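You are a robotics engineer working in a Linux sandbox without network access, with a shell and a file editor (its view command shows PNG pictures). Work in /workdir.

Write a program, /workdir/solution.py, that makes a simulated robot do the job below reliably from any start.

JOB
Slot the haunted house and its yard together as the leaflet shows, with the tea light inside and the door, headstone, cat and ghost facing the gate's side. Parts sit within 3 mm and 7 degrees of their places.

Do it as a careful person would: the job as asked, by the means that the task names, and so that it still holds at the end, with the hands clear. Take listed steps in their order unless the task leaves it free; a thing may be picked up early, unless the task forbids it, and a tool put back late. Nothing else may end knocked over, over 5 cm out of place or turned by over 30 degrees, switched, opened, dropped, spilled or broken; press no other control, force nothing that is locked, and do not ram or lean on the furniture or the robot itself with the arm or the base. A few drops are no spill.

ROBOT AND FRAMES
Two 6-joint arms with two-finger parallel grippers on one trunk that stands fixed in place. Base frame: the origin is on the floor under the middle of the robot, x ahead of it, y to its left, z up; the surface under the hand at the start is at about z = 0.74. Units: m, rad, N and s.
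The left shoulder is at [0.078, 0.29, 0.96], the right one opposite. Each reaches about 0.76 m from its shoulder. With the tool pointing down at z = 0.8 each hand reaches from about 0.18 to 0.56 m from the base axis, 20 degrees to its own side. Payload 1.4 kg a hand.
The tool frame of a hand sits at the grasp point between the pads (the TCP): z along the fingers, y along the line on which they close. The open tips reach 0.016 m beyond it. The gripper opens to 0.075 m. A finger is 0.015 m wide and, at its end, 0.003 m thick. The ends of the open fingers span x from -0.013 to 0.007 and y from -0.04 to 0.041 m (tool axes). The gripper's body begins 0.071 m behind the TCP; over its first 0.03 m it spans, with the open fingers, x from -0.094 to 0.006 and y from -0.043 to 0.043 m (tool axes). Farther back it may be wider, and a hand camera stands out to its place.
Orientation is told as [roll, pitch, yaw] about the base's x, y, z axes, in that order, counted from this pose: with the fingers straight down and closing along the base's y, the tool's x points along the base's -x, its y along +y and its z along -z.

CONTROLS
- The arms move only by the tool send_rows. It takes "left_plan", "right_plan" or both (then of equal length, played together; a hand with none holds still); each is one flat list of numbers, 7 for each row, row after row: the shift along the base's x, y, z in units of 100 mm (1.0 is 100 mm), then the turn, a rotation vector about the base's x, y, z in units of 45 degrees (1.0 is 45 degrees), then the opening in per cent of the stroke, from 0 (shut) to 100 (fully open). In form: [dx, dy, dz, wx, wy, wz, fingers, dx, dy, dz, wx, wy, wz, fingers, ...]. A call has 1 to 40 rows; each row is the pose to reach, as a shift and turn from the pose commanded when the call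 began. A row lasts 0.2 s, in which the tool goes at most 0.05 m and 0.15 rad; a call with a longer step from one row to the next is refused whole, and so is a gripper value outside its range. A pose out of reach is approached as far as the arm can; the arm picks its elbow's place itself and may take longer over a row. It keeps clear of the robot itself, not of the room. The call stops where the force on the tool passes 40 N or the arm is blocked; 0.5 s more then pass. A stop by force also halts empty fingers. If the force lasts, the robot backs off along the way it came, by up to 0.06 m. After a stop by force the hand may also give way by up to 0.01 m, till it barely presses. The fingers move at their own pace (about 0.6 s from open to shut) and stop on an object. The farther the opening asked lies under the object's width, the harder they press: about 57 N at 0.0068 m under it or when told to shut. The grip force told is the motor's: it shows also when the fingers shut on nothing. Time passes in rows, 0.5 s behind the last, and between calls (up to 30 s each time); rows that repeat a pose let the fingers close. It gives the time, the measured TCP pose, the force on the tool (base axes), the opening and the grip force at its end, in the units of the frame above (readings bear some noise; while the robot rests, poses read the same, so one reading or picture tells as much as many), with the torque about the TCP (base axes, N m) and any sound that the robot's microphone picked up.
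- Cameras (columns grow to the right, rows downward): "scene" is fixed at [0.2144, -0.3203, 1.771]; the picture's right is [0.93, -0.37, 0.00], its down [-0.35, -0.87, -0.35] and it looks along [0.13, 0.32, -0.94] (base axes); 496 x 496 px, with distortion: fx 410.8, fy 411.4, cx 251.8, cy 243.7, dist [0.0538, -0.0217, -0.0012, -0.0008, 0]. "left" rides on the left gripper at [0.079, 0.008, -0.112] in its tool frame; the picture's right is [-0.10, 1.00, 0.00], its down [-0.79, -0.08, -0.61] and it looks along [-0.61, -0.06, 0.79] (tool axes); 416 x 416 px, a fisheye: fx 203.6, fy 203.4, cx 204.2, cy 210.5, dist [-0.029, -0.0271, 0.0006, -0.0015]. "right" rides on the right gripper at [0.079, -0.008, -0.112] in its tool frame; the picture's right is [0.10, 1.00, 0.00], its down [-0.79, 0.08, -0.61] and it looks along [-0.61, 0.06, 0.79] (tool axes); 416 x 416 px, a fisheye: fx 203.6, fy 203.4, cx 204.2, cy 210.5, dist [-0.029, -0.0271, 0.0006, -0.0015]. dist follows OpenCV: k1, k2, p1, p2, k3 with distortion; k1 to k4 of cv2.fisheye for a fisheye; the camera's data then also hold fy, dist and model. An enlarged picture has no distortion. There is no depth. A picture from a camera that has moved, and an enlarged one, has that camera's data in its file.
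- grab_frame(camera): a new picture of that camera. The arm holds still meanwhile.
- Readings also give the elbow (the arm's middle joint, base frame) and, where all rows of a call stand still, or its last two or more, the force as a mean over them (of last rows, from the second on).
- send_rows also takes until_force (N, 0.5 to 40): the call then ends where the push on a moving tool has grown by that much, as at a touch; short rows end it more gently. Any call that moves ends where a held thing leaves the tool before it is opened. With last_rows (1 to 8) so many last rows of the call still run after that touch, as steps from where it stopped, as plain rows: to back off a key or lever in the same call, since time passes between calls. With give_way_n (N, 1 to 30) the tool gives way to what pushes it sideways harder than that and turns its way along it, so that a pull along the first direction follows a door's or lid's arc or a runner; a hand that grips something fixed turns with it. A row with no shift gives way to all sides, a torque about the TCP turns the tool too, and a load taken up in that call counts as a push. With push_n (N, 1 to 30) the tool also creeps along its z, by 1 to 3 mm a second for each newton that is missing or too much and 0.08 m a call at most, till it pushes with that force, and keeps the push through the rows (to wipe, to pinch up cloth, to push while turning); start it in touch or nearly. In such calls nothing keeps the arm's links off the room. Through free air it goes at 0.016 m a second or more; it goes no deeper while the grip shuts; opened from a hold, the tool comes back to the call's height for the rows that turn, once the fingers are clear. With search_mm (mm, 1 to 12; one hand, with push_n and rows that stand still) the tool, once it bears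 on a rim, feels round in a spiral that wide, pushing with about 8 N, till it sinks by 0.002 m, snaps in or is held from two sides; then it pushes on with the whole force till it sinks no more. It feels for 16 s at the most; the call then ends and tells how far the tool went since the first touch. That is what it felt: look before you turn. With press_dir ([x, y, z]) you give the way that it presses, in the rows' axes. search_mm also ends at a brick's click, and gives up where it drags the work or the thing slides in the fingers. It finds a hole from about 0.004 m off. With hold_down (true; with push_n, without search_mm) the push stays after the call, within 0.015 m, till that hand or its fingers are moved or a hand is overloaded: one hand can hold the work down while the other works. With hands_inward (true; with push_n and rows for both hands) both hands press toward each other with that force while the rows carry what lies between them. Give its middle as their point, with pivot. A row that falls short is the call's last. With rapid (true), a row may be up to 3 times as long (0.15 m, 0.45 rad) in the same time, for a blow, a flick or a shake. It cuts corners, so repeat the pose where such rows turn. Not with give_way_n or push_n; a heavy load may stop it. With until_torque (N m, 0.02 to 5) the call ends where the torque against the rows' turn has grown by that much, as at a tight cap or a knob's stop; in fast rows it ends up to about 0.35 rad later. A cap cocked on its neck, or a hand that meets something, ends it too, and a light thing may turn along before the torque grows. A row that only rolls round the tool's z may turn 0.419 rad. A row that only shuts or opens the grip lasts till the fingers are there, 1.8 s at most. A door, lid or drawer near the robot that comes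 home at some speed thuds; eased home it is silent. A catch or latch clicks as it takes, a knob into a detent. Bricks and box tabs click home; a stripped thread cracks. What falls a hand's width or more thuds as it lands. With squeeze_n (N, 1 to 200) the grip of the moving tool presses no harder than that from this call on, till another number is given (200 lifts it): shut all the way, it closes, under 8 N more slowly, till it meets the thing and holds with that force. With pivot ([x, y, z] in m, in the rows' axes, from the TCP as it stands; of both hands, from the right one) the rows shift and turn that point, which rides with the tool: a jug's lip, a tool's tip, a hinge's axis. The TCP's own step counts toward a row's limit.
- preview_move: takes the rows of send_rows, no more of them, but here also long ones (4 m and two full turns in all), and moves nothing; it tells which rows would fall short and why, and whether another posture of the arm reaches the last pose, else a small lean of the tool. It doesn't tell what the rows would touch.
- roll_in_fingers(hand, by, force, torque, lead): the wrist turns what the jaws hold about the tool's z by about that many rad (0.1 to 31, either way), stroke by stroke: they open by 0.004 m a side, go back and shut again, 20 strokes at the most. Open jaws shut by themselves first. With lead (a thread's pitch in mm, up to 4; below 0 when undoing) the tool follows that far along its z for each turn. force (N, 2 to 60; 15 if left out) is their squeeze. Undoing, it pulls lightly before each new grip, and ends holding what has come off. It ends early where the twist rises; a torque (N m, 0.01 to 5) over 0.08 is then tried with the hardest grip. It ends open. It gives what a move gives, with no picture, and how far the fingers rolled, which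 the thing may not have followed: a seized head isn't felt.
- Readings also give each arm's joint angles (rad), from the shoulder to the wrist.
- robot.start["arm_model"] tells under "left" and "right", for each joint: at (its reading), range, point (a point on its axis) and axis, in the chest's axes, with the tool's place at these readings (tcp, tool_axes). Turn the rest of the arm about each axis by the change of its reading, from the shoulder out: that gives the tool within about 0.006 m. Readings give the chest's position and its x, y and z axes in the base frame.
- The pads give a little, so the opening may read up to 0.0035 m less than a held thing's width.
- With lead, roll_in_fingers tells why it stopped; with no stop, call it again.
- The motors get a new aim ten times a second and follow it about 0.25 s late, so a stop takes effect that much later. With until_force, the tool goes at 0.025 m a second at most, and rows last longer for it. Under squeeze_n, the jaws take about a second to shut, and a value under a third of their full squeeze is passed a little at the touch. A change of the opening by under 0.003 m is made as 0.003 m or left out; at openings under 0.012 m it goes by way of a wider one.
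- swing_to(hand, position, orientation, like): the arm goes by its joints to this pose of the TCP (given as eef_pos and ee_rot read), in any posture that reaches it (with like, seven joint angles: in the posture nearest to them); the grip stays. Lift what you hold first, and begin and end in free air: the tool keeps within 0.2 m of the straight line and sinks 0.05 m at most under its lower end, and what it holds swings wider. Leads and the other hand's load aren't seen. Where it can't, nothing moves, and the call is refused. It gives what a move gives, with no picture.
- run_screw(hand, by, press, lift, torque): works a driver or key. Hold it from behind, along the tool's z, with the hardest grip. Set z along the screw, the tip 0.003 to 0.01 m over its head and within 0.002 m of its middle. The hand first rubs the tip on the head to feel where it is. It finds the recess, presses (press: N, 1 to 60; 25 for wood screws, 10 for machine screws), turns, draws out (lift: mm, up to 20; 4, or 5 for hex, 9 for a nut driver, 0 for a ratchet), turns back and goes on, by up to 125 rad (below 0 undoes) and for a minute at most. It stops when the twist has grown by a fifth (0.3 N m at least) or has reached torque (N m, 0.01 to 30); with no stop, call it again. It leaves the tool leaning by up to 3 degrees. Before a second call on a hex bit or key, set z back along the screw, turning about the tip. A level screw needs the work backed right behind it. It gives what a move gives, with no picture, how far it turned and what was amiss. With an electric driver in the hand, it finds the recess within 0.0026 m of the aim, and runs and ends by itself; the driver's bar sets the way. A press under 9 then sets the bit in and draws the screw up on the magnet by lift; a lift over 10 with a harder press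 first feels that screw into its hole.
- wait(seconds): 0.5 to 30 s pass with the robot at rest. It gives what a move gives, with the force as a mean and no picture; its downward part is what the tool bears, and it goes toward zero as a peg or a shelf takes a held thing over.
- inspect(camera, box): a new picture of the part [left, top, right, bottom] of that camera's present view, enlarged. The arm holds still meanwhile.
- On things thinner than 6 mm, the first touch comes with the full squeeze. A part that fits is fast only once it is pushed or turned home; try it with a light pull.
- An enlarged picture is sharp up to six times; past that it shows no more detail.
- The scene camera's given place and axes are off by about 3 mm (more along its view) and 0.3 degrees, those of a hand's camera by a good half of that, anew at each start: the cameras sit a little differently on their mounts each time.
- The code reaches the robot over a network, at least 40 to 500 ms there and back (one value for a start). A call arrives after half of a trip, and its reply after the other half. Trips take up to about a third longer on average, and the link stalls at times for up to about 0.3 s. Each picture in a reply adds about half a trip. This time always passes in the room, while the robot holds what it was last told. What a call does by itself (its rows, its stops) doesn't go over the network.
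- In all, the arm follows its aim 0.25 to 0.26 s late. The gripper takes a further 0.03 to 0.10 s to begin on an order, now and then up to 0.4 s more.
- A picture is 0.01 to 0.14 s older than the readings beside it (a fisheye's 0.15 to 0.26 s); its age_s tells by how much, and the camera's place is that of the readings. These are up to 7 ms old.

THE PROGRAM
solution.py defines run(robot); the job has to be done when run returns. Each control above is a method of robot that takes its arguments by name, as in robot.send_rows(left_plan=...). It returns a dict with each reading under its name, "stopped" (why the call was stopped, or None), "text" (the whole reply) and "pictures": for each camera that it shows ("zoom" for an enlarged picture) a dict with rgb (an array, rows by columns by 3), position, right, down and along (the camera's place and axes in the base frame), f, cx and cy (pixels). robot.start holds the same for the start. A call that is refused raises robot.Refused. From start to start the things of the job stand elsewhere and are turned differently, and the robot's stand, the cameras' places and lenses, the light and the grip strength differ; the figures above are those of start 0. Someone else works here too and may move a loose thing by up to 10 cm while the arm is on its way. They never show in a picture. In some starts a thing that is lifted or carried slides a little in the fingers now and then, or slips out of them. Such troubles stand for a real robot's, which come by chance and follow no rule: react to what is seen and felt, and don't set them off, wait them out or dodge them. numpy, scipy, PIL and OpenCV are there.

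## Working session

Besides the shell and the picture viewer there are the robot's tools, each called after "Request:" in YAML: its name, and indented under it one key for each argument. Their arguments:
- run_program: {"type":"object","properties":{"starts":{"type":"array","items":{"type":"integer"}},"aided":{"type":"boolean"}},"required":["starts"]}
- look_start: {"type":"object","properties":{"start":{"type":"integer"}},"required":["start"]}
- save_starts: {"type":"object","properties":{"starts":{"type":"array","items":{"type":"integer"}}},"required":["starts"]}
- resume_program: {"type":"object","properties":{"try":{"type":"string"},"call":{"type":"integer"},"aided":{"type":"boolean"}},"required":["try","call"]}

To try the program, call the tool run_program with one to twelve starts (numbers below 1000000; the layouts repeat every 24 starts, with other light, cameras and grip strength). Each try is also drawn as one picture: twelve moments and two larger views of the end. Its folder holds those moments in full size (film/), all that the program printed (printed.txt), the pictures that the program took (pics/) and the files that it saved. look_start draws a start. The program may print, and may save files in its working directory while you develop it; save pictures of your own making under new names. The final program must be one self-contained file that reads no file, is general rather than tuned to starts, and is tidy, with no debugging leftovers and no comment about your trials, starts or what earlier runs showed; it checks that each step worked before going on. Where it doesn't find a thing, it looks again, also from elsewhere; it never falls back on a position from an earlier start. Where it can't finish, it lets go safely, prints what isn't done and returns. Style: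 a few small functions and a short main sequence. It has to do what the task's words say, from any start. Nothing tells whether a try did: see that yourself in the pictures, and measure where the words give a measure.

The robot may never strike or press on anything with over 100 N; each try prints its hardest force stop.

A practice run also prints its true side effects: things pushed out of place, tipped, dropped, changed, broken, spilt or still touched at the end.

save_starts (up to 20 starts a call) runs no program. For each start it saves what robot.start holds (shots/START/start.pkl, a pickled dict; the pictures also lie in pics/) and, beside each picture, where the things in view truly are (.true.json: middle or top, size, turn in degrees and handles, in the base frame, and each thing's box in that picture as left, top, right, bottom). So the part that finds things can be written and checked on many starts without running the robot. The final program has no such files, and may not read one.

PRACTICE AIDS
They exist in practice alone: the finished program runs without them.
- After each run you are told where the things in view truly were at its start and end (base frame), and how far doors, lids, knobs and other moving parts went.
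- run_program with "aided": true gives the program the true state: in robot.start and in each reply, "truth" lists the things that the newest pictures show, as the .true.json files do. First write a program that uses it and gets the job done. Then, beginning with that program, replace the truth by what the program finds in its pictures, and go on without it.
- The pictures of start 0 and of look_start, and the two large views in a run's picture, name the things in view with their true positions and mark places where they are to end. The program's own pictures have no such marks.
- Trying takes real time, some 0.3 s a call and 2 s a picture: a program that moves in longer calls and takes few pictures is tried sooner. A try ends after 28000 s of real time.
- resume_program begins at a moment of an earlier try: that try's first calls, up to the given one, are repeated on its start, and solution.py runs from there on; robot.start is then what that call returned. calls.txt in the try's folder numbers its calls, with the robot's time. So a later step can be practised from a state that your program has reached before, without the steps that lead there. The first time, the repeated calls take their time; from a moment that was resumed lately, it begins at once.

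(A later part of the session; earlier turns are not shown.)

```bash
cd /workdir/dev; cat src/c_vision.py src/d_arm.py
```

```text
# ---------------------------------------------------------------- seeing

class View:
    """An enlarged picture (it has no distortion) and the pose of its camera."""

    def __init__(self, picture, camera):
        self.rgb = cv2.GaussianBlur(picture["rgb"].astype(np.float32), (0, 0), 0.7)
        self.focal, self.centre = picture["f"], np.array([picture["cx"], picture["cy"]])
        self.size = len(self.rgb)
        self.camera = camera
        self.maps = {}

    def project(self, points):
        local = (points - self.camera[:3, 3]) @ self.camera[:3, :3]
        return self.focal * local[..., :2] / np.maximum(local[..., 2:], 0.005) + self.centre

    def rays(self, pixels):
        return unit(np.c_[(pixels - self.centre) / self.focal, np.ones(len(pixels))] @ self.camera[:3, :3].T)

    def holds(self, points, border=3):
        pixels = self.project(points)
        return ((pixels > border) & (pixels < self.size - 1 - border)).all(-1)

    def colours(self, pixels):
        pixels = np.atleast_3d(pixels).astype(np.float32)
        return cv2.remap(self.rgb, pixels, None, cv2.INTER_LINEAR, borderMode=cv2.BORDER_REPLICATE)

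    def edge_map(self, reach):
        """For eight directions, how strong an edge lies within reach of each pixel, beyond the clutter there."""
        if not self.maps:
            soft = cv2.GaussianBlur(np.sqrt(self.rgb), (0, 0), 0.8)
            across, down = (cv2.Sobel(soft, -1, *order) for order in ((1, 0), (0, 1)))
            tensor = (across * across - down * down).sum(2) + 2j * (across * down).sum(2)
            strength = np.sqrt(abs(tensor))
            ridge = np.clip((strength / (cv2.dilate(strength, np.ones((3, 3))) + 1e-3) - 0.6) * 4, 0, 1)
            strength = ridge * strength ** 2 / (strength ** 2 + 2.0 ** 2)
            self.maps[0] = [np.float32(strength * np.clip(2 * np.cos(np.angle(tensor) - k * np.pi / 4) - 0.8, 0, 1))
                            for k in range(8)]
        if reach not in self.maps:
            disc = cv2.getStructuringElement(cv2.MORPH_ELLIPSE, (2 * (reach // 2) + 1,) * 2)
            near = [cv2.GaussianBlur(cv2.dilate(m, disc), (0, 0), reach / 2) for m in self.maps[0]]
            self.maps[reach] = np.pad([m - 0.7 * cv2.blur(m, (41, 41)) for m in near], ((0, 0), (1, 1), (1, 1)))
        return self.maps[reach]


class Edges:
    """Points on the edges that a view should show of some bodies, each a (solid, pose) pair."""

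    def __init__(self, view, bodies, others=(), border=3):
        self.view, eye = view, view.camera[:3, 3]
        found = [np.zeros((0, 9))]
        for solid, T in bodies:
            shown = solid.showing(apply(inv(T), eye)) & view.holds(apply(T, solid.points), border)
            found.append(np.c_[apply(T, solid.points[shown]), solid.tangents[shown] @ T[:3, :3].T,
                               solid.dark_side[shown] @ T[:3, :3].T])
        found = np.vstack(found)
        foreshortened = abs((unit(found[:, :3] - eye) * found[:, 3:6]).sum(1)) > 0.97
        found = found[~foreshortened]
        for solid, T, margin in [*[(*body, -0.15 * MM) for body in bodies], *others]:
            found = found[~solid.hides(apply(inv(T), eye), apply(inv(T), found[:, :3]), margin)]
        self.points, self.tangents, self.dark_side = found[:, :3], found[:, 3:6], found[:, 6:]

    def image(self, motion):
        """The points' pixels and the edges' normals there, once the bodies have made this motion."""
        pixels = self.view.project(apply(motion, self.points))
        along = unit(self.view.project(apply(motion, self.points + self.tangents * 0.1 * MM)) - pixels)
        return pixels, along[:, ::-1] * [1, -1]

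    def flow(self, motion, pivot):
        """How the pixels move with small shifts and turns about the pivot."""
        points = apply(motion, self.points)
        nudged = [points + axis * 1e-5 for axis in np.eye(3)]
        nudged += [points + np.cross(axis * 1e-5, points - pivot) for axis in np.eye(3)]
        return ((self.view.project(np.array(nudged)) - self.view.project(points)) / 1e-5).transpose(1, 2, 0)

    def scores(self, motions, reach):
        """How well the picture's edges agree with each of many motions."""
        some = slice(None, None, 1 + len(self.points) // (900 // max(reach, 3)))
        normals = self.image(motions[0])[1][some]
        direction = np.round(np.arctan2(normals[:, 1], normals[:, 0]) * 8 / np.pi).astype(int) % 8
        points = np.float32(self.points[some]) @ np.float32(motions[:, :3, :3]).transpose(0, 2, 1)
        pixels = np.clip(self.view.project(points + motions[:, None, :3, 3]) + 1.5, 0, self.view.size + 1).astype(int)
        return self.view.edge_map(reach)[direction, pixels[..., 1], pixels[..., 0]].sum(1) * some.step

    def measure(self, motion, reach):
        """How far along its normal the picture's edge lies from each point, and whether there is one."""
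        pixels, normals = self.image(motion)
        offsets = np.arange(-reach - 2, reach + 2.1, 0.5)
        line = pixels[:, None] + offsets[:, None] * normals[:, None]
        along = (normals[:, ::-1] * [1, -1])[:, None]
        before, on, after = (self.view.colours(line + k * along) for k in (-1.5, 0, 1.5))
        profile, askew = (before + on + after) / 3, np.linalg.norm(after - before, axis=2)[:, 2:-3] / 2
        change, offsets = profile[:, 3:] - profile[:, :-3], (offsets[3:] + offsets[:-3]) / 2
        darker = ((self.view.project(apply(motion, self.points + self.dark_side * 0.1 * MM)) - pixels) * normals).sum(1)
        strength = np.linalg.norm(change, axis=2) * (change.sum(2) * darker[:, None] <= 0)
        left, middle, right = strength[:, :-2], strength[:, 1:-1], strength[:, 2:]
        peaks = (middle > left) & (middle >= right) & (askew < 0.5 * middle)
        best = (peaks * np.sqrt(middle) * np.exp(-0.5 * (offsets[1:-1] / reach) ** 2)).argmax(1)
        a, b, c, peak = (values[np.arange(len(best)), best] for values in (left, middle, right, peaks))
        offset = offsets[1:-1][best] + np.clip(0.25 * (a - c) / np.minimum(a - 2 * b + c, -1e-6), -0.5, 0.5)
        return offset, normals, peak * np.clip(b / 6 - 0.5, 0, 1) * self.view.holds(apply(motion, self.points))


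def motions_of(steps, pivot):
    """The rigid motions that shift the pivot and turn about it by these steps."""
    motions = np.tile(np.eye(4), (len(steps), 1, 1))
    motions[:, :3, :3] = Rotation.from_rotvec(steps[:, 3:]).as_matrix()
    motions[:, :3, 3] = pivot + steps[:, :3] - motions[:, :3, :3] @ pivot
    return motions


def search(sights, pivot, doubt):
    """The step within the doubt (a covariance) that best lays the edges on the pictures, coarse to fine."""
    random = np.random.default_rng(0)
    root = np.linalg.cholesky(doubt)
    flow = np.vstack([edges.flow(np.eye(4), pivot).reshape(-1, 6) for edges in sights]) @ root
    power, modes = np.linalg.eigh(flow.T @ flow * 2 / len(flow))
    pixels = np.sqrt(np.maximum(power, 1e-9))
    kept, width = np.zeros((1, 6)), np.minimum(1.2, pixels)
    for reach in [r for r in (12, 6, 3) if np.prod(1 + pixels / r) > 15 * r / 12 and r < pixels[-1]] + [2, 2]:
        count = int(np.clip(25 * np.prod(1 + 2 * width * pixels / reach), 300, 12000))
        tried = np.vstack([kept, kept[random.integers(len(kept), size=count)] + random.normal(size=(count, 6)) * width])
        motions = motions_of(tried @ modes.T @ root.T, pivot)
        score = sum(edges.scores(motions, reach) for edges in sights) / len(flow) * 400 - (tried ** 2).sum(1) / 2
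        kept = tried[np.argsort(-score)[:max(6, count // 150)]]
        width = np.minimum(0.5 * reach / pixels, np.minimum(0.4, pixels))
    return root @ modes @ kept[0]


def fit(sights, pivot, doubt, coarse=True):
    """The step that the bodies seem to have made, what the pictures tell of it, and the share of edges found."""
    sights = [edges for edges in sights if len(edges.points) > 5]
    if not sights:
        return np.zeros(6), np.zeros((6, 6)), 0.0
    step = search(sights, pivot, doubt) if coarse else np.zeros(6)
    for reach in (3, 2, 1.5, 1.5):
        motion = motions_of(step[None], pivot)[0]
        rows, offsets, weights = [], [], []
        for edges in sights:
            offset, normals, weight = edges.measure(motion, reach)
            rows.append(np.einsum("np,npk->nk", normals, edges.flow(motion, pivot + step[:3])))
            offsets.append(offset)
            weights.append(weight)
        rows, offsets, weights = np.vstack(rows), np.concatenate(offsets), np.concatenate(weights)
        change = np.zeros(6)
        for _ in range(4):
            trust = weights / (1 + ((offsets - rows @ change) / (0.5 * reach)) ** 2) ** 2
            told = (rows.T * trust) @ rows / (1 + trust.sum() / 60)
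            pull = (rows.T * trust) @ offsets / (1 + trust.sum() / 60)
            change = np.linalg.solve(told + inv(doubt), pull - inv(doubt) @ step)
        step = step + change
    return step, told, float((weights * (abs(offsets - rows @ change) < 1.3)).mean())


# ---------------------------------------------------------------- the arms

DOWN = np.diag([-1.0, 1, -1])
LIMITS = np.array([[-2.583, 3.019], [-1.536, 2.059], [0.035, 3.054], [-1.536, 1.536], [0.035, 3.107], [-2.059, 2.059]])
FRICTION = np.array([6, 22, -18, 15, 9, 11]) * 1e-3  # how far each joint lags its command; signed to cancel at the tool
STROKE = 75 * MM
FINGER = Solid([[(x, y, z) for z, back, thick in levels for x in (6.5, back) for y in (0, thick)] for levels in (
    [(16, -5, 3), (-5, -22, 7)], [(-5, -22, 7), (-30, -45, 14)], [(-30, -45, 14), (-52, -94, 22), (-68, -94, 22)])], 3)
OTHER_FINGER = Solid([piece * [1, -1, 1] for piece in FINGER.pieces], 3)
PALM = Solid([box((-95, 7), (-47, 47), (-68, -85)), box((-95, -15), (-29, 29), (-85, -200))], 5)
CAMERA = Solid([box((-15, 102), (-22, 22), (-100, -140))], 5)
WRIST = Solid([box((-35, 78), (-36, 36), (-32, 35)), box((-35, 35), (-36, 36), (35, 110))], 8)
PLATFORM = Solid([box((-150, 150), (-440, 440), (830, 895))], 12)  # what the arms stand on, in the base frame
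FOREARM = Solid([box((-30, 245), (-35, 35), (20, 95))], 12)


def fingers(tool, opening):
    return [(FINGER, tool @ pose(Y * opening / 2)), (OTHER_FINGER, tool @ pose(-Y * opening / 2))]


def gripper(tool, opening):
    return [*fingers(tool, opening), (PALM, tool), (CAMERA, tool)]


def slack(q):
    """How far the joints are from their limits and the elbow from being straight."""
    return min((q - LIMITS[:, 0]).min(), (LIMITS[:, 1] - q).min(), (q[2] - 0.35) / 3)


def within_limits(q):
    return np.clip(q, LIMITS[:, 0] + [0, 0, 0.25, 0, 0, 0], LIMITS[:, 1])


def camera_pose(picture):
    return pose(picture["position"], np.array([picture["right"], picture["down"], picture["along"]]).T)


def enlarge(robot, name, lens, camera, points, least):
    """An enlarged picture that covers these points; lens is a plain picture of that camera."""
    local = apply(inv(camera), points)
    off_axis = np.arctan2(np.hypot(local[:, 0], local[:, 1]), local[:, 2])
    radius = np.minimum(off_axis, 0.95) if lens.get("model") == "fisheye" else np.tan(np.minimum(off_axis, 1.2))
    size = len(lens["rgb"])
    pixels = np.clip(unit(local[:, :2]) * radius[:, None] * lens["f"] + [lens["cx"], lens["cy"]], 0, size)
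    half = np.clip(np.ptp(pixels, axis=0).max() / 2 + 8, least, size / 2)
    middle = (pixels.min(0) + pixels.max(0)) / 2
    if name != "scene":  # the gripper fills the picture's lower half
        middle[1] = np.clip(lens["cy"] + 25 - half, pixels[:, 1].max() + 8 - half, middle[1])
    middle = np.clip(middle, half, size - half)
    return robot.inspect(camera=name, box=[int(v) for v in (*(middle - half), *(middle + half))])["pictures"]["zoom"]


class Arm:
    """One arm. It learns from its camera how far the hand truly lies from where the motors read it."""

    def __init__(self, robot, name):
        self.robot, self.name, self.side = robot, name, 1 if name == "left" else -1
        self.stand = np.eye(4)  # the robot's base in the job's frame
        self.lessons, self.weights = [], None
        self.lens = robot.start["pictures"][name]
        self.take(robot.start)
        self.mount = inv(self.frames(self.read)[-1]) @ camera_pose(self.lens)
        self.aim = self.sent = self.read
        self.sag, self.opening = np.zeros(6), STROKE
        self.part = self.grasp = self.held = None  # what it holds, how, and that part's pose in the tool's frame

    def frames(self, q):
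        """The frames of the six joints and of the tool."""
        s, quarter = self.side, np.pi / 2
        links = [((0.06, 0.3 * s, 0.96), -s * q[0] * Z), ((0.02, 0, 0), q[1] * Y), ((0, 0, 0.264), (q[2] - quarter) * Y),
                 ((0.245, 0, 0.06), (q[3] - quarter) * Y), ((0, 0, -0.074), s * (q[4] - quarter) * X),
                 ((0, 0, 0), s * q[5] * Z), ((-0.044, 0, -0.1663), DOWN)]
        return list(itertools.accumulate([self.stand] + [pose(*link) for link in links], np.matmul))[1:]

    def joints_for(self, tool):
        """The joint angles that the motors read at this pose, or None out of reach."""
        tool = inv(self.stand) @ tool
        R = tool[:3, :3] @ DOWN
        wrist = tool[:3, 3] + R @ [0.044, 0, 0.1663] - [0.06, 0.3 * self.side, 0.96]
        heading = np.arctan2(wrist[1], wrist[0])
        R = rot(-heading * Z) @ R
        pitch = np.arctan2(R[0, 2], R[2, 2])
        out, up = np.hypot(*wrist[:2]) - 0.02 + 0.074 * np.sin(pitch), wrist[2] + 0.074 * np.cos(pitch)
        upper, lower = 0.264, np.hypot(0.245, 0.06)
        cos = (out ** 2 + up ** 2 - upper ** 2 - lower ** 2) / (2 * upper * lower)
        if abs(cos) >= 1:
            return None
        shoulder = np.arctan2(out, up) - np.arctan2(lower * np.sqrt(1 - cos ** 2), upper + lower * cos)
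        elbow = np.arccos(cos) + np.arctan2(0.06, 0.245)
        return np.array([-self.side * heading, shoulder, elbow, pitch - shoulder - elbow + np.pi,
                         np.pi / 2 - self.side * np.arcsin(R[1, 2]), self.side * np.arctan2(R[1, 0], R[1, 1])])

    # The hand's error is a Gaussian process: smooth errors of the joints, and fixed ones of the stand and the camera.

    def levers(self, q):
        """How errors of the joints, and of the stand and the camera's mount, move the tool."""
        *joints, tool = self.frames(q)
        axes = np.array([frame[:3, k] for frame, k in zip(joints, (2, 1, 1, 1, 0, 2))])
        arms = tool[:3, 3] - np.array([frame[:3, 3] for frame in joints])
        fixed = np.zeros((6, 9))
        fixed[:3, :3], fixed[:3, 3:6], fixed[3:, 6:] = np.eye(3) * 6 * MM, tool[:3, :3] * 2 * MM, tool[:3, :3] * 0.005
        return np.c_[np.cross(axes, arms), axes].T, fixed, tool

    @staticmethod
    def likeness(a, b):
        apart = ((a[..., None, :] - b) ** 2).sum(-1)
        return 0.03 ** 2 + 0.01 ** 2 * np.exp(-apart / 2) + 0.002 ** 2 * np.exp(-apart / 0.1)

    def learn(self, seen, doubt):
        joints, fixed, tool = self.levers(self.read)
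        noise = doubt + joints @ joints.T * 0.001 ** 2
        self.lessons = self.lessons[-59:] + [(self.read, joints, fixed, gap(seen, tool), noise)]
        qs, joints, fixed, errors, noises = map(np.array, zip(*self.lessons))
        joints, fixed = joints.reshape(-1, 6), fixed.reshape(-1, 9)
        alike = joints @ joints.T * np.kron(self.likeness(qs, qs), np.ones((6, 6))) + fixed @ fixed.T
        inverse = inv(alike + block_diag(*noises))
        self.weights = qs, joints, fixed, inverse, inverse @ errors.ravel()

    def expected(self, q, with_doubt=False):
        """Where the tool truly is when the motors read q."""
        joints, fixed, tool = self.levers(q)
        doubt = joints @ joints.T * (self.likeness(q, q[None]) + 0.001 ** 2) + fixed @ fixed.T
        if self.weights:
            qs, all_joints, all_fixed, inverse, weights = self.weights
            alike = joints @ all_joints.T * np.repeat(self.likeness(q, qs), 6) + fixed @ all_fixed.T
            tool = moved(tool, alike @ weights)
            doubt = doubt - alike @ inverse @ alike.T if with_doubt else None
        return (tool, doubt) if with_doubt else tool

    def solve(self, tool, margin=0.0):
        """The joint angles that truly put the tool at this pose, this far within their limits; else None."""
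        nearer = pose(0.8 * tool[:3, 3] + 0.2 * apply(self.stand, np.array([0.06, 0.3 * self.side, 0.8])), tool[:3, :3])
        q = self.joints_for(tool)
        q = self.joints_for(nearer) if q is None else q
        for _ in range(2):
            if q is None or slack(q) < -0.25:
                return None
            q = self.joints_for(tool @ inv(self.expected(q)) @ self.frames(q)[-1])
        return q if q is not None and slack(q) > margin else None

    def along(self, tools):
        """The joint angles for a row of poses."""
        path = [self.solve(tool) for tool in tools]
        if any(q is None for q in path):
            raise Trouble("a pose is out of reach")
        return path

    def bodies(self, q, opening):
        """The solids of hand, wrist and forearm."""
        frames, tool = self.frames(q), self.expected(q)
        return [*gripper(tool, opening), (WRIST, tool @ inv(frames[6]) @ frames[4]), (FOREARM, frames[2])]

    def take(self, reply):
        """Notes a reply's readings."""
        R = Rotation.from_euler("xyz", reply[self.name + "_ee_rot"]).as_matrix() @ DOWN
        read = self.joints_for(self.stand @ pose(reply[self.name + "_eef_pos"], R))
        coarse = np.delete(reply[self.name + "_joint angles"], 2)
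        self.read = read if read is not None and abs(read - coarse).max() < 0.01 else coarse
        self.width = reply[self.name + "_grip_width"]
        self.tool, self.doubt = self.expected(self.read, True)

    def play(self, path, opening=None, **options):
        """Sends joint angles as rows. Returns whether they ran to their end."""
        self.opening = self.opening if opening is None else opening
        for first in range(0, len(path), 40):
            start, rows = inv(self.stand) @ self.frames(self.sent)[-1], []
            for q in path[first:first + 40]:
                step = gap(inv(self.stand) @ self.frames(within_limits(q + self.sag))[-1], start)
                rows += [*step[:3] * 10, *step[3:] * 4 / np.pi, 100 * self.opening / STROKE]
            reply = self.robot.send_rows(**{self.name + "_plan": [float(v) for v in rows]}, **options)
            self.aim, self.sent = q, within_limits(q + self.sag)
            self.take(reply)
            if reply["stopped"]:
                print(f"The {self.name} arm was stopped: {reply['stopped']}")
                self.aim = self.sent = self.read
                return False
        return True

    def between(self, a, b, pace):
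        """Rows from a to b through the joints' space, the tool going at most pace a row."""
        way = [self.frames(a + (b - a) * share)[-1] for share in np.linspace(0, 1, 7)]
        longest = max(np.linalg.norm(gap(*pair).reshape(2, 3), axis=1) @ [1, 0.35] for pair in zip(way, way[1:]))
        count = max(1, int(np.ceil(6 * longest / pace)))
        return [a + (b - a) * (k + 1) / count for k in range(count)]

    def shaken(self, path, strength=1.0, fade=0):
        """The path with a slight tremble that keeps the joints from sticking, and some rows in which it fades."""
        sizes = [strength] * len(path) + list(np.linspace(1.6 * strength, 0.4, fade))
        path = [*path, *[path[-1]] * fade]
        return [q + FRICTION * size * (-1) ** k for k, (q, size) in enumerate(zip(path, sizes))] + [path[-1]]

    def note_sag(self):
        """Once the arm has settled in free air, what it falls short of its aim is added to later commands."""
        self.sag = np.clip(self.sag + 0.6 * (self.aim - self.read), -0.02, 0.02)

    def picture(self, points, least):
        camera = self.tool @ self.mount
        return View(enlarge(self.robot, self.name, self.lens, camera, points, least), camera)
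```

```bash
cd /workdir/dev; cat src/e_world.py src/f_build.py; cat rec.py x.sh build.py e8.py
```

```text
# ---------------------------------------------------------------- the work as it stands

TABLE = -8 * MM
ROOM = Solid([box((-200, 600), (-800, 800), (-40, -8)), box((330, 600), (-400, 400), (0, 300))], 1000)  # table, leaflet
REST = np.array([-1.2, -0.1, 1.85, 1.39, np.pi / 2, 0])


def clearance(bodies, obstacles, enough):
    """The least distance between two lists of bodies (roughly), counted up to enough."""
    least = enough
    for solid, T in bodies:
        centre = apply(T, solid.middle)
        for other, U in obstacles:
            if np.linalg.norm(centre - apply(U, other.middle)) < solid.radius + other.radius + least:
                M = inv(U) @ T
                least = min(least, other.nearest(apply(M, solid.points), least))
                if other.radius < 0.2:
                    least = min(least, solid.nearest(apply(inv(M), other.points), least))
    return least


class Work:
    """The robot, its cameras and what is known of every part."""

    def __init__(self, robot):
        self.robot = robot
        self.arms = [Arm(robot, "left"), Arm(robot, "right")]
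        self.lens = robot.start["pictures"]["scene"]
        self.camera = camera_pose(self.lens)
        self.parts = make_kit()

    def bodies(self, *but):
        """The parts that stand or lie somewhere."""
        but = [*but, *[arm.part for arm in self.arms]]
        return [(part.solid, part.pose) for part in self.parts if part.pose is not None and part not in but]

    def obstacles(self, *but):
        return [*self.bodies(*but), (JIG, np.eye(4)), (ROOM, np.eye(4)), (PLATFORM, self.arms[0].stand)]

    def swing_aside(self, arm):
        """Takes the arm from its start to the robot's side, out of the scene camera's way."""
        arm.aim = arm.sent = np.array([-1.85, -0.1, 1.85, 1.39, np.pi / 2, 0])
        tool = inv(arm.stand) @ arm.frames(arm.aim)[-1]
        turn = Rotation.from_matrix(tool[:3, :3] @ DOWN).as_euler("xyz")
        arm.take(self.robot.swing_to(hand=arm.name, position=tool[:3, 3].tolist(), orientation=turn.tolist()))

    def scene(self, points):
        return View(enlarge(self.robot, "scene", self.lens, self.camera, points, 45), self.camera)

    def find_board(self):
        """Finds the green plate with the scene camera, and makes its frame the frame of all that follows."""
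        view = self.scene(np.array(box((0.15, 0.7), (-0.3, 0.3), (0.76,))))
        xs, ys = np.meshgrid(np.arange(0.1, 0.8, 0.002), np.arange(-0.45, 0.45, 0.002), indexing="ij")
        ground = np.dstack([xs, ys, np.full_like(xs, 0.74 - TABLE + TOP * MM)])
        red, green, _ = np.log(view.colours(view.project(ground)) + 8).transpose(2, 0, 1)
        best = (-np.inf,)
        for turn in np.arange(-44, 45, 2):
            plate, around = (cv2.fillConvexPoly(np.zeros((181, 181), np.float32), np.int32(
                cv2.boxPoints(((90, 90), size, float(-turn)))), 1) for size in ((130, 90), (160, 120)))
            match = cv2.filter2D(green - red, -1, plate / plate.sum() - (around - plate) / (around - plate).sum())
            best = max(best, (match.max(), turn, match.argmax()))
        board = pose(ground.reshape(-1, 3)[best[2]] - Z * TOP * MM, Z * best[1] * DEG)
        doubt = spread((6, 6, 8), (0.4, 0.4, 2))
        for _ in range(2):
            view = self.scene(apply(board, np.array(box((-0.14, 0.2), (-0.2, 0.34), (0,)))))
            racked = [(solid, board @ T, MM) for solid, T in self.bodies()]
            step, _, found = fit([Edges(view, [(JIG, board)], racked)], board[:3, 3], doubt)
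            board = moved(board, step)
            if found > 0.45:
                break
        else:
            raise Trouble("the board is not to be seen")
        self.camera = inv(board) @ self.camera
        for arm in self.arms:
            arm.stand = inv(pose(board[:3, 3], Z * np.arctan2(board[1, 0], board[0, 0])))
            arm.tool, arm.doubt = arm.expected(arm.read, True)
        return found

    def locate(self, arm, points, least=80):
        """Takes a picture of these points with the arm's camera, and finds the hand's pose from the jig's edges."""
        view = arm.picture(points, least)
        others = [(*body, 3 * MM) for body in gripper(arm.tool, arm.width)[:3]]
        others += [(*body, MM) for body in self.bodies()]
        others += [(arm.part.solid, arm.tool @ arm.held, 2 * MM)] if arm.part else []
        pivot = arm.tool[:3, 3]
        step, told, found = fit([Edges(view, [(JIG, np.eye(4))], others)], pivot, arm.doubt * 2)
        if found > 0.45:
            arm.tool = inv(motions_of(step[None], pivot)[0]) @ arm.tool
            arm.learn(arm.tool, inv(told + inv(arm.doubt) * 0.01))
            arm.doubt = inv(told + inv(arm.doubt))
            view.camera = arm.tool @ arm.mount
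        view.found, view.step = found, step
        return view

    def first_looks(self, arm):
        """Learns the arm's errors roughly, well above the plate."""
        for turn, height in ((0.3, 0.16), (1.2, 0.13), (0.8, 0.15)):
            options = [arm.solve(pose([x, y * arm.side, height], rot(Y * -lean) @ rot(Z * -turn * arm.side) @ DOWN), 0.05)
                       for lean in (0.2, 0.4) for x, y in ((0, 0.04), (-0.04, 0.08), (-0.08, 0.12))]
            self.travel(arm, next(q for q in options if q is not None))
            self.locate(arm, np.array(box((-0.13, 0.1), (-0.14, 0.2), (0,))))

    def see(self, arm, view, part, T, doubt):
        """A part's pose in a picture of the arm's camera, its covariance and the share of its edges found."""
        others = [(*body, 2.5 * MM) for body in gripper(arm.tool, arm.width)[:3]]
        others += [(*body, 0.5 * MM) for body in self.bodies(part)] + [(JIG, np.eye(4), -0.3 * MM)]
        step, told, found = fit([Edges(view, [(part.solid, T)], others)], T[:3, 3], doubt)
        return moved(T, step), inv(told + inv(doubt)), found

    def viewpoints(self, part, T, arms=None, wish=None):
        """Poses from which a hand's camera sees the part well, the best first, as (arm, joint angles, direction)."""
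        target, points, options = apply(T, part.solid.middle), apply(T, part.solid.points[::9]), []
        obstacles, screens = [*self.obstacles(part), (part.solid, T)], self.bodies(part)
        line = rot(Y * -0.3) @ Z
        for arm, heading, lean, distance in itertools.product(
                arms or self.arms, np.arange(-120, 121, 30) * DEG, (0, 0.4, 0.8, 1.15), (0.21, 0.27, 0.35)):
            R = rot(Z * heading) @ rot(Y * -lean) @ DOWN
            q = arm.solve(pose(target - R @ (arm.mount[:3, 3] + line * distance), R), 0.06)
            if q is not None:
                way, eye = R @ line, target - R @ line * distance
                cost = 6 * distance + 0.5 * (arm.aim[0] <= REST[0]) + 0.2 * abs(q - arm.aim).max()
                cost += 2 * np.linalg.norm(way - wish) if wish is not None else 2 * abs(way[2] + 0.7)
                cost += 4 * np.any([solid.hides(apply(inv(U), eye), apply(inv(U), points), 0) for solid, U in screens], 0).mean()
                options.append((cost, arm, q, way))
        for _, arm, q, way in sorted(options, key=lambda option: option[0]):
            if clearance(arm.bodies(q, arm.opening), obstacles, 0.03) > 0.022:
                yield arm, q, way

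    def room(self, arm, q, opening, obstacles, enough):
        """How much room the arm and what it holds have at these joint angles."""
        bodies = arm.bodies(q, opening)
        return clearance(bodies + ([(arm.part.solid, bodies[2][1] @ arm.held)] if arm.part else []), obstacles, enough)

    def travel(self, arm, goal, opening=None, settle=True):
        """Goes through free air to these joint angles, after the other arm has made way."""
        other = self.arms[1 - self.arms.index(arm)]
        if goal is not REST and other.aim[0] > REST[0]:
            self.travel(other, REST, settle=False)
        opening = arm.opening if opening is None else opening
        obstacles, width = self.obstacles(), max(opening, arm.width)
        ends = [self.room(arm, q, width, obstacles, 0.02) for q in (arm.aim, goal)]

        def free(path):
            tools = np.array([arm.frames(q)[-1][:3, 3] for q in (arm.aim, *path)])
            gone = np.cumsum(np.linalg.norm(np.diff(tools, axis=0), axis=1))
            needed = np.minimum(np.minimum(ends[0] + 0.25 * gone, ends[1] + 0.25 * (gone[-1] - gone)) - 2 * MM, 0.018)
            return all(self.room(arm, path[k], width, obstacles, 0.02) > needed[k]
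                       for k in np.random.default_rng(0).permutation(len(path)))

        for corners in self.ways(arm, goal):
            legs = list(zip([arm.aim, *corners], [*corners, goal]))
            if free([q for leg in legs for q in arm.between(*leg, 0.015)]):
                path = [q for leg in legs for q in [*arm.between(*leg, 0.042), leg[1]]]
                if not arm.play(path + (arm.shaken([goal], fade=10) if settle else []), opening):
                    raise Trouble("the arm was stopped on its way")
                return arm.note_sag() if settle else None
        raise Trouble("there is no free way")

    @staticmethod
    def ways(arm, goal):
        """Lists of corners for a way to the goal, the simplest first."""
        def lifted(q, height):
            for share in (0, 0.3, 0.6):
                above = arm.solve(raised(arm.expected(q), height * (1 - share)), 0.02)
                if above is not None:
                    return above - [0, 2.2 * height * share, 0, 0, 0, 0]
            return q - [0, 2.2 * height, 0, 0, 0, 0]

        yield []
        for a, b in sorted(itertools.product((0, 0.03, 0.06, 0.1, 0.14), repeat=2), key=sum)[1:]:
            yield [lifted(q, height) for q, height in ((arm.aim, a), (goal, b)) if height]
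        for height, pull in itertools.product((0.03, 0.07, 0.12), (0.5, 1)):
            corners = [lifted(q, height) for q in (arm.aim, goal)]
            yield [corners[0], *[q + pull * np.r_[0, ([0, 1.5, 1.3] - q[1:4]), 0, 0] for q in corners], corners[1]]


# ---------------------------------------------------------------- taking and fitting

def backed(tool, distance):
    return tool @ pose(-Z * distance)


def approach_length(solid, grasp):
    """How far the open hand has to draw back to be clear of the part."""
    for distance in np.arange(0.03, 0.1, 0.01):
        if clearance(fingers(backed(grasp.tool, distance), 0), [(solid, np.eye(4))], 0.02) > 0.011:
            break
    return distance


def rate(work, arm, part, T, grasp, opening, rise):
    """What it costs to hold the part at pose T so, to come or go, and to lift it by rise; infinite if impossible."""
    tool = T @ grasp.tool
    poses = []
    for pose_ in (tool, raised(tool, rise), backed(tool, 0.05)):
        poses.append(arm.solve(pose_, 0.03))
        if poses[-1] is None:
            return np.inf
    obstacles = work.obstacles(part)
    own = clearance(gripper(grasp.tool, opening)[2:], [(part.solid, np.eye(4))], 0.02)
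    room = min(own, *[clearance(arm.bodies(q, opening), obstacles, 0.012) for q in poses])
    if room < 1.5 * MM:
        return np.inf
    return (0.012 / room - 1) * 0.8 + max(0, 0.25 - min(map(slack, poses))) * 8


def choose(work, part, goals, avoid=()):
    """The arm, grasp and goal that suit best, as (cost, arm, grasp, goal)."""
    best = (np.inf, None, None, None)
    rise = (part.rise + 14) * MM
    for grasp, arm in itertools.product(sorted(part.grasps, key=lambda g: g.cost), work.arms):
        cost = grasp.cost + 0.3 * (arm.aim[0] <= REST[0]) + 1.5 * sum(grasp is g for g in avoid)
        if cost >= best[0] or (part.pose @ grasp.tool)[2, 2] > -0.3:
            continue
        cost += rate(work, arm, part, part.pose, grasp, grasp.opening, 0.025)
        for goal in goals:
            if cost < best[0] and (goal @ grasp.tool)[2, 2] < -0.3:
                total = cost + rate(work, arm, part, goal, grasp, min(grasp.width + 0.009, STROKE), rise)
                best = min(best, (total, arm, grasp, goal), key=lambda choice: choice[0])
    return best


def glide(arm, tool, pace=0.006, fade=10, opening=None, free=True):
    """Moves the tool straight to a pose, trembling slightly, and lets it settle there."""
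    start = arm.expected(arm.aim)
    step = gap(tool, start)
    count = int(np.ceil(max(np.linalg.norm(step[:3]) / pace, np.linalg.norm(step[3:]) / (4 * pace), 1)))
    if not arm.play(arm.shaken(arm.along(straight(start, tool, count)), fade=fade), opening):
        raise Trouble("the hand was stopped")
    if fade and free:
        arm.note_sag()


def take(work, arm, part, grasp):
    """Looks at the part from near, grips it and lifts it."""
    distance = approach_length(part.solid, grasp)
    work.travel(arm, arm.along([backed(part.pose @ grasp.tool, distance)])[0], grasp.opening)
    view = work.locate(arm, apply(part.pose, part.solid.corners))
    seen, _, found = work.see(arm, view, part, part.pose, part.doubt + spread(0.3, 0.1))
    trace("pre", view, part=part.name, T=seen, found=found, d=gap(seen, part.pose))
    if found < 0.35:
        raise Trouble(f"the {part.name} is not where it was")
    if not (part.rack and grasp.flat):
        part.pose = seen
    tool = part.pose @ grasp.tool
    if not grasp.flat:
        glide(arm, backed(tool, 0.018))
        view = work.locate(arm, apply(part.pose, part.solid.corners))
        part.pose, _, found = work.see(arm, view, part, part.pose, part.doubt + spread(0.3, 0.1))
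        trace("near", view, part=part.name, T=part.pose, found=found, d=gap(arm.tool, backed(tool, 0.018)))
        tool = part.pose @ grasp.tool
    glide(arm, tool, 0.007, free=False)
    before = gap(arm.tool, tool)
    arm.play([arm.aim] * 5, 0.0)
    trace("grip", None, width=arm.width, d=before)
    if not -4 * MM < arm.width - grasp.width < 3 * MM or arm.width < MM:
        arm.play([arm.aim] * 3, grasp.opening)
        glide(arm, backed(arm.tool, distance), fade=0)
        raise Trouble(f"the fingers missed the {part.name}")
    off = inv(grasp.tool) @ inv(part.pose) @ arm.tool
    flat = pose(off[:3, 3] * [1, 0, 1], rotvec(off[:3, :3]) * [0, 1, 0])
    arm.part, arm.grasp, arm.held = part, grasp, inv(grasp.tool @ flat)
    glide(arm, raised(arm.tool, 0.022), 0.005, fade=0)


def check_hold(work, arm):
    """Finds the hand's pose and the held part's pose in it."""
    part = arm.part
    view = work.locate(arm, apply(arm.tool @ arm.held, part.solid.corners))
    doubt = spread((1.5, 1.5, 1.5), (0.3, 1.2, 0.3) if arm.grasp.flat else (2, 5, 2), arm.tool)
    lever = np.eye(6)
    lever[:3, 3:] = np.cross(np.eye(3), (arm.tool @ arm.held - arm.tool)[:3, 3]).T
    seen, _, found = work.see(arm, view, part, arm.tool @ arm.held, lever @ doubt @ lever.T)
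    trace("hold", view, part=part.name, T=seen, found=found, d=gap(inv(arm.tool) @ seen, arm.held), width=arm.width)
    if found > 0.3:
        arm.held = inv(arm.tool) @ seen
    return found


class Seating:
    """The poses by which a held part finds its place: it is tilted so that one corner leads."""

    def __init__(self, arm, goal):
        part, self.arm, self.goal = arm.part, arm, goal
        eye = apply(inv(arm.held), arm.mount[:3, 3])
        signs = np.r_[np.where(eye[:2] < 0, -1, 1), 0]
        if part.notches:
            way, corner = -Y * signs[1], Y * signs[1] * max(part.notches)
            tilt = np.cross(way, Z) * (5 if len(part.notches) == 1 else 2.5)
        elif len(part.foot) == 1:
            way = unit(eye * [1, 1, 0])
            corner, tilt = way * part.foot[0] / 2, np.cross(Z, way) * 6
        else:
            way, corner = unit(signs), signs * np.r_[part.foot, 0] / 2
            tilt = np.cross(Z, signs * [5, np.clip(200 / part.foot[1], 4, 7), 0])
        self.corner, self.way, self.tilt = apply(goal, corner * MM), goal[:3, :3] @ way, goal[:3, :3] @ tilt * DEG
        self.last = None

    def tool(self, height, push=0, lean=0, twist=0, aside=0):
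        """The tool's pose with the corner so high and so far pushed on and aside (mm), and the part leant and twisted."""
        shift = (Z * height + self.way * push + np.cross(Z, self.way) * aside) * MM
        return pose(shift) @ about(self.corner, self.tilt * lean + Z * twist * DEG) @ self.goal @ inv(self.arm.held)

    def off(self):
        """How far the leading corner is from its place, in mm."""
        return (apply(self.arm.tool @ self.arm.held @ inv(self.goal), self.corner) - self.corner) / MM

    def run(self, *stages):
        """Goes through stages, each a number of rows and a pose; returns the corner's height."""
        tools = [self.arm.expected(self.arm.aim)]
        for count, *stage in stages:
            tools += straight(tools[-1], self.tool(*stage), count)
        if not self.arm.play(self.arm.shaken(self.arm.along(tools[1:]))):
            raise Trouble("the hand was stopped")
        trace("stage", None, d=np.r_[self.off() * MM, gap(self.arm.tool @ self.arm.held, self.goal)[3:]], last=stages[-1][1:])
        return self.off()[2]


def seat(work, arm, part, goal):
    """Sets the leading corner in, slides it home, rights the part there and presses it down with a wiggle."""
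    way, depth = Seating(arm, goal), part.depth
    lean = 0 if part.notches else 1
    work.travel(arm, arm.along([way.tool(part.rise + 9, -2, lean)])[0])
    check_hold(work, arm)
    for attempt in range(3):
        glide(arm, way.tool(part.rise + 3.5, -1.8, lean), 0.004)
        check_hold(work, arm)
        trace("hover", None, d=gap(arm.tool, way.tool(part.rise + 3.5, -1.8, lean)), sag=arm.sag * 1000)
        if part.notches:
            way.run((2, part.rise + 3.5, -1.8), (10, depth + 5, -1.8), (3, depth + 3, -1.8, 1))
        way.run((1, depth + 3, -1.8, 1), (6, depth - 8, -1.8, 1), (5, depth - 11, 8, 1))
        height = way.run((6, depth - 14, 8, 0.2), (2, depth - 15, 6, 0, 1.2), (3, depth - 16, 3, 0, -1.2), (2, depth - 17))
        size = 1.0
        for _ in range(8):
            if height < 1.5 or size > 2.2:
                break
            low, before = max(height - 10 - 5 * size, -9 * size), height
            height = way.run((3, low, 6 * size, 0.1 * size, size), (3, low, 0, 0, -size, 5 * size),
                             (3, low, -6 * size, -0.1 * size, size), (3, low, 0, 0, -size, -5 * size), (2, low))
            size += 0.5 * (height > before - 2)
        check_hold(work, arm)
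        trace("end", None, d=gap(arm.tool @ arm.held, goal))
        if gap(arm.tool @ arm.held, goal)[2] < 2.5 * MM:
            way.run((4, -2))
            return True
        way.run((4, height), (2 + int(part.rise - height) // 4, part.rise + 6))
    return False


def release(work, arm):
    part, grasp = arm.part, arm.grasp
    part.pose = arm.tool @ arm.held
    arm.play([arm.aim] * 3, min(grasp.width + 0.011, STROKE))
    arm.part = None
    glide(arm, backed(arm.tool, approach_length(part.solid, grasp)), 0.009, fade=0)

import pickle,sys,time
np.set_printoptions(precision=3,suppress=True,linewidth=170)
LOG=[]
def mmdeg(s): return ' '.join(f'{x:6.2f}' for x in np.r_[s[:3]/MM,s[3:]/DEG])
def keepv(tag,v,**k):
    LOG.append(dict(tag=tag,rgb=np.uint8(v.raw['rgb']),f=v.focal,cx=v.centre[0],cy=v.centre[1],camera=v.camera.copy(),**k))
def dump(): pickle.dump(LOG,open('log.pkl','wb'))
_vi=View.__init__
def _init(self,picture,camera): _vi(self,picture,camera); self.raw=picture
View.__init__=_init
import signal,os,traceback
def _late(*a):
    traceback.print_stack();print('WATCHDOG',flush=True)
    try: dump()
    finally: os._exit(3)
def watchdog(s): signal.signal(signal.SIGALRM,_late);signal.alarm(s)
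watchdog(600)
T0=time.time()
def trace(tag,v,**k):
    o=f'{time.time()-T0:4.0f} {tag:6}'
    if 'd' in k: o+=' '+mmdeg(k['d'])
    if v is not None: o+=f' #{len(LOG)} cam {getattr(v,"found",0):.2f} {np.linalg.norm(getattr(v,"step",np.zeros(6))[:3])/MM:.1f}mm'
    for n,x in k.items():
        if n not in('d','T'): o+=f' {n}='+(f'{x:.3g}' if isinstance(x,float) else str(np.round(x,1)) if isinstance(x,np.ndarray) else str(x))
    print(o,flush=True)
    if v is not None:
        W=globals().get('W');a=W and min(W.arms,key=lambda a:np.linalg.norm((a.tool@a.mount-v.camera)[:3,3]))
        keepv(tag,v,**{**k,**dict(tool=a.tool.copy(),width=a.width,poses={p.name:p.pose for p in W.parts if p is not a.part})})
#!/bin/bash
# x.sh experiment.py : builds solution.py = library + recorder + experiment
cd /workdir/dev; cat rec.py $1 > /tmp/x.py; python3 build.py /tmp/x.py; python3 -c "import ast;ast.parse(open('/workdir/solution.py').read());import lib"
"""Concatenates src/*.py; `from build import *` gives the library for experiments."""
import glob, sys
def text(): return ''.join(open(f).read() for f in sorted(glob.glob('/workdir/dev/src/*.py')))
if __name__=='__main__':
    open('/workdir/dev/lib.py','w').write(text())
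    if len(sys.argv)>1: open('/workdir/solution.py','w').write(text()+(open(sys.argv[1]).read() if sys.argv[1]!='final' else ''))
watchdog(570)
NAMES=['stone gable','door wall','right window wall','left window wall','trunk','tree top','cat','left fence']
def run(robot):
    global W
    W=w=Work(robot)
    for a in w.arms: w.swing_aside(a)
    print(w.find_board(),inv(w.arms[0].stand)[:3,3])
    for a in w.arms[::-1]: w.first_looks(a)
    P={p.name:p for p in w.parts};S=w.arms[0].stand
    for n,x,y,yaw in [('roof',.501,-.323,77+90),('tower',.532,-.208,-108),('spire',.37,-.27,0),('tea light',.37,-.35,0)]:
        P[n].pose=pose([x-.34,y+.065,0],Z*yaw*DEG)
    trace('scene',w.scene(np.array(box((-.2,.3),(-.45,.35),(0,)))))
    try:
        for n,wishes in [('roof',[(1,-.2,-.25),(.3,-1,-.6)]),('spire',[(1,0,-.3),(0,-1,-.6)]),('tower',[(.5,0,-1),(1,-.5,-.4)]),('tea light',[(1,0,-.3)])]:
            for wish in wishes:
                a,q,way=next(w.viewpoints(P[n],P[n].pose,[w.arms[1]],unit(np.array(wish))))
                w.travel(a,q);v=w.locate(a,apply(P[n].pose,P[n].solid.corners),110);trace('wide',v,part=n,T=P[n].pose,way=way)
                trace('zoom',a.picture(apply(P[n].pose,P[n].solid.corners),36),part=n,T=P[n].pose)
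    except Exception: traceback.print_exc()
    try:
        for p in w.parts:
            if p.name in NAMES:
                c,a,g,goal=choose(w,p,p.places())
                print('=====',p.name,a.name,g.flat,g.tool[:3,2])
                take(w,a,p,g)
                if not seat(w,a,p,goal): break
                release(w,a);p.pose=goal
    except Exception: traceback.print_exc()
    dump()
```

View /workdir/start0/pics/000_scene.png

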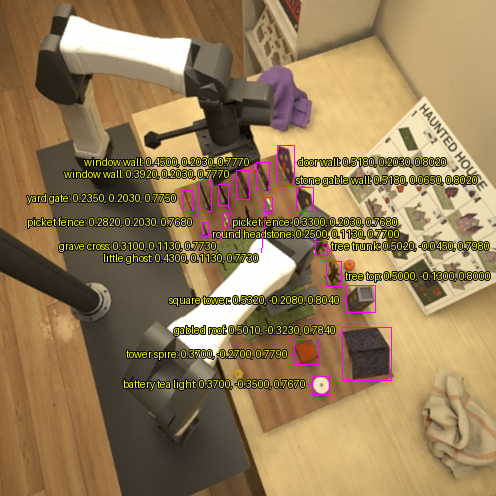

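```bash
cd /workdir/dev; cat dv.py v.py pfit.py e9.py; cat ../runs/015/printed.txt | cut -c1-170; ls ../runs/015 ../runs/016; cat ../runs/016/printed.txt | cut -c1-200 | head -70
```

```text
"""helpers for looking at fits"""
import sys; sys.path.insert(0,'/workdir/dev')
import pickle,glob,time
from lib import *
from PIL import Image
np.set_printoptions(precision=3,suppress=True,linewidth=170)
def campose(p): return pose(p['position'],np.array([p['right'],p['down'],p['along']]).T)
def save(im,n='a'): Image.fromarray(np.uint8(np.clip(im,0,255))).save(f'/workdir/dev/{n}.png')
def hp(ims):
    h=max(i.shape[0] for i in ims); return np.hstack([np.pad(i,((0,h-i.shape[0]),(0,4),(0,0))) for i in ims])
def vp(ims):
    w=max(i.shape[1] for i in ims); return np.vstack([np.pad(i,((0,4),(0,w-i.shape[1]),(0,0))) for i in ims])
def tile(ims,c): return vp([hp(ims[i:i+c]) for i in range(0,len(ims),c)])
def base_im(v,sc=2,gam=.75): return np.uint8(255*(np.clip(cv2.resize(v.rgb,None,fx=sc,fy=sc,interpolation=cv2.INTER_CUBIC),0,255)/255)**gam)
def dots(im,px,col,sc=2,r=3):
    for u in px:
        if np.abs(u).max()<3000: cv2.circle(im,tuple(np.round(((u+.5)*sc-.5)*4).astype(int).tolist()),r,col,-1,cv2.LINE_AA,2)
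    return im
def show(v,bodies,others=(),sc=2,col=(0,255,255),im=None):
    e=Edges(v,bodies,others)
    return dots(base_im(v,sc) if im is None else im,v.project(e.points),col,sc)
def mmdeg(s): return ' '.join(f'{x:6.2f}' for x in np.r_[s[:3]/MM,s[3:]/DEG])
def load(run): return pickle.load(open(glob.glob(f'/workdir/runs/{run}*/log.pkl')[0],'rb'))
import json
def rpic(f):
    p=json.load(open(f[:-4]+'.json'));p={k:(np.array(v) if isinstance(v,list) else v) for k,v in p.items()};p['rgb']=np.array(Image.open(f).convert('RGB'));return p
class Replay:
    """gives back the zoom pictures of a run in order"""
    def __init__(s,run,start):
        s.start=pickle.load(open(f'/workdir/shots/{start}/start.pkl','rb'));s.files=sorted(glob.glob(f'/workdir/runs/{run}*/pics/*zoom*.png'));s.k=0
    def inspect(s,**k): s.k+=1;return {'pictures':{'zoom':rpic(s.files[min(s.k,len(s.files))-1])}}
def lview(e): return View(e,e['camera'])
"""v.py run idx... : overlays of logged looks"""
from dv import *
L=load(sys.argv[1]);K={p.name:p for p in make_kit()};ims=[]
sc=1.45 if len(sys.argv)<7 else 1.1
for i in sys.argv[2:]:
    raw=i.endswith('r');e=L[int(i.rstrip('r'))];v=lview(e);im=base_im(v,sc)
    if not raw:
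        oth=[(*b,0) for b in gripper(e['tool'],e['width'])[:3]] if 'tool' in e and np.linalg.norm((e['tool']-e['camera'])[:3,3])<.2 else []
        P=[(K[n].solid,T,0) for n,T in e['poses'].items() if T is not None and n!=e.get('part')]
        me=[(K[e['part']].solid,e['T'],0)] if 'T' in e else []
        dots(im,v.project(Edges(v,[(JIG,np.eye(4))],oth+P+me).points),(0,255,255),sc,2)
        if me: dots(im,v.project(Edges(v,[me[0][:2]],oth+P+[(JIG,np.eye(4),-.0003)]).points),(255,0,255),sc,2)
        if oth: dots(im,v.project(Edges(v,[o[:2] for o in oth[:2]]).points),(255,255,0),sc,2)
    cv2.putText(im,f"{i} {e['tag']} {e.get('part','')}",(4,14),0,.5,(255,255,255),1);ims.append(im)
save(tile(ims,3 if len(ims) in(5,6) else 4 if len(ims)>4 else 2 if len(ims)==4 else 3))
from dv import *
from scipy.spatial import cKDTree
def world(bodies): return np.vstack([apply(T,s.points) for s,T in bodies])
def pfit(make,P,groups,reaches=(5,3,2,1.5),others=lambda v:[],sig=2.,cam=(2,.5),verbose=True):
    """groups: lists of views sharing a camera pose"""
    names=list(P);P0=np.array([P[n] for n in names],float);x=P0.copy()
    for reach in reaches:
        B=make(dict(zip(names,x)));W=world(B);tree=cKDTree(W)
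        dW=[]
        for k in range(len(x)):
            y=x.copy();y[k]+=.01;W2=world(make(dict(zip(names,y))));d,i=cKDTree(W2).query(W)
            dW.append(np.where(d[:,None]<1e-4,(W2[i]-W)/.01,0))
        dW=np.array(dW);n=len(x)+6*len(groups);A=[];b=[];w=[]
        for g,vs in enumerate(groups):
            for v in vs:
                e=Edges(v,B,others(v))
                if len(e.points)<5: continue
                off,nr,wt=e.measure(np.eye(4),reach);fl=np.einsum('np,npk->nk',nr,e.flow(np.eye(4),v.camera[:3,3]))
                a=np.zeros((len(off),n));a[:,:len(x)]=np.einsum('nc,knc->nk',fl[:,:3],dW[:,tree.query(e.points)[1]]);a[:,len(x)+6*g:len(x)+6*g+6]=-fl
                A.append(a);b.append(off);w.append(wt)
        A=np.vstack(A);b=np.concatenate(b);w=np.concatenate(w);d=np.zeros(n)
        L=np.r_[np.full(len(x),sig**-2.),np.tile(np.r_[[(cam[0]*MM)**-2]*3,[(cam[1]*DEG)**-2]*3],len(groups))]
        for it in range(6):
            t=w/(1+((b-A@d)/(.5*reach))**2)**2;H=(A.T*t)@A+np.diag(L);g_=(A.T*t)@b;g_[:len(x)]-=L[:len(x)]*(x-P0);d=np.linalg.solve(H,g_)
        x=x+d[:len(x)]
        for g,vs in enumerate(groups):
            for v in vs: v.camera=moved(v.camera,d[len(x)+6*g:len(x)+6*g+6])
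    sd=np.sqrt(np.diag(inv(H)))
    if verbose: print(' '.join(f'{n}={v:.2f}({s:.2f})' for n,v,s in zip(names,x,sd)),'inl',(w*(abs(b-A@d)<1)).mean().round(2))
    return dict(zip(names,x))
watchdog(240)
def run(robot):
    global W
    W=w=Work(robot)
    for a in w.arms: w.swing_aside(a)
    w.find_board()
    for a in w.arms[::-1]: w.first_looks(a)
    P={p.name:p for p in w.parts}
    a=w.arms[0]
    try:
        T=pose([-.005,.07,.013+.016+.02],rot(Z*-1.)@DOWN)
        w.travel(a,a.solve(T),0.0);w.locate(a,T[None,:3,3])
        glide(a,raised(T,-.045),free=False,fade=0);q0=a.aim.copy();D=[];Q=[]
        os_=robot.send_rows
        for j in range(6):
            for s in (1,-1):
                q=q0.copy();q[j]+=s*[.02,.02,.02,.05,.06,.1][j]
                a.play([q]*2);r=robot.send_rows(left_plan=[0,0,0,0,0,0,0]*6);a.take(r)
                D.append(a.sent-a.read);Q.append(a.levers(a.read)[0].T@np.r_[r['left_force'],r['left_moment']])
                print(j,s,np.round(D[-1]*1000),np.round(Q[-1],2),r['left_force'],mmdeg(gap(a.tool,T)))
            a.play([q0]*2)
        D=np.array(D);Q=np.array(Q)
        for j in range(6): print(j,np.polyfit(D[:,j],Q[:,j],1),np.corrcoef(D[:,j],Q[:,j])[0,1])
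        glide(a,raised(T,.03),fade=0)
        for n,x,y in [('orange pumpkin',.228,-.052),('yellow pumpkin',-.135,-.17)]:
            v=w.scene(np.array([[x,y,.01]]));trace('scene',v)
        for n,xy in PK:
            P[n].pose=pose([*xy,-.008])
            for wish in [(1,0,-.3),(.2,-1,-.4)]:
                a,q,way=next(w.viewpoints(P[n],P[n].pose,None,unit(np.array(wish))))
                w.travel(a,q);v=w.locate(a,apply(P[n].pose,P[n].solid.corners),110);trace('wide',v,part=n,T=P[n].pose,way=way)
                trace('zoom',a.picture(apply(P[n].pose,P[n].solid.corners),36),part=n,T=P[n].pose)
    except Exception: traceback.print_exc()
    dump()
PK= [('orange pumpkin', [0.218, -0.0514]), ('yellow pumpkin', [-0.138, -0.1919])]cat: ../runs/015/printed.txt: No such file or directory
ls: cannot access '../runs/015': No such file or directory
ls: cannot access '../runs/016': No such file or directory
cat: ../runs/016/printed.txt: No such file or directory
```

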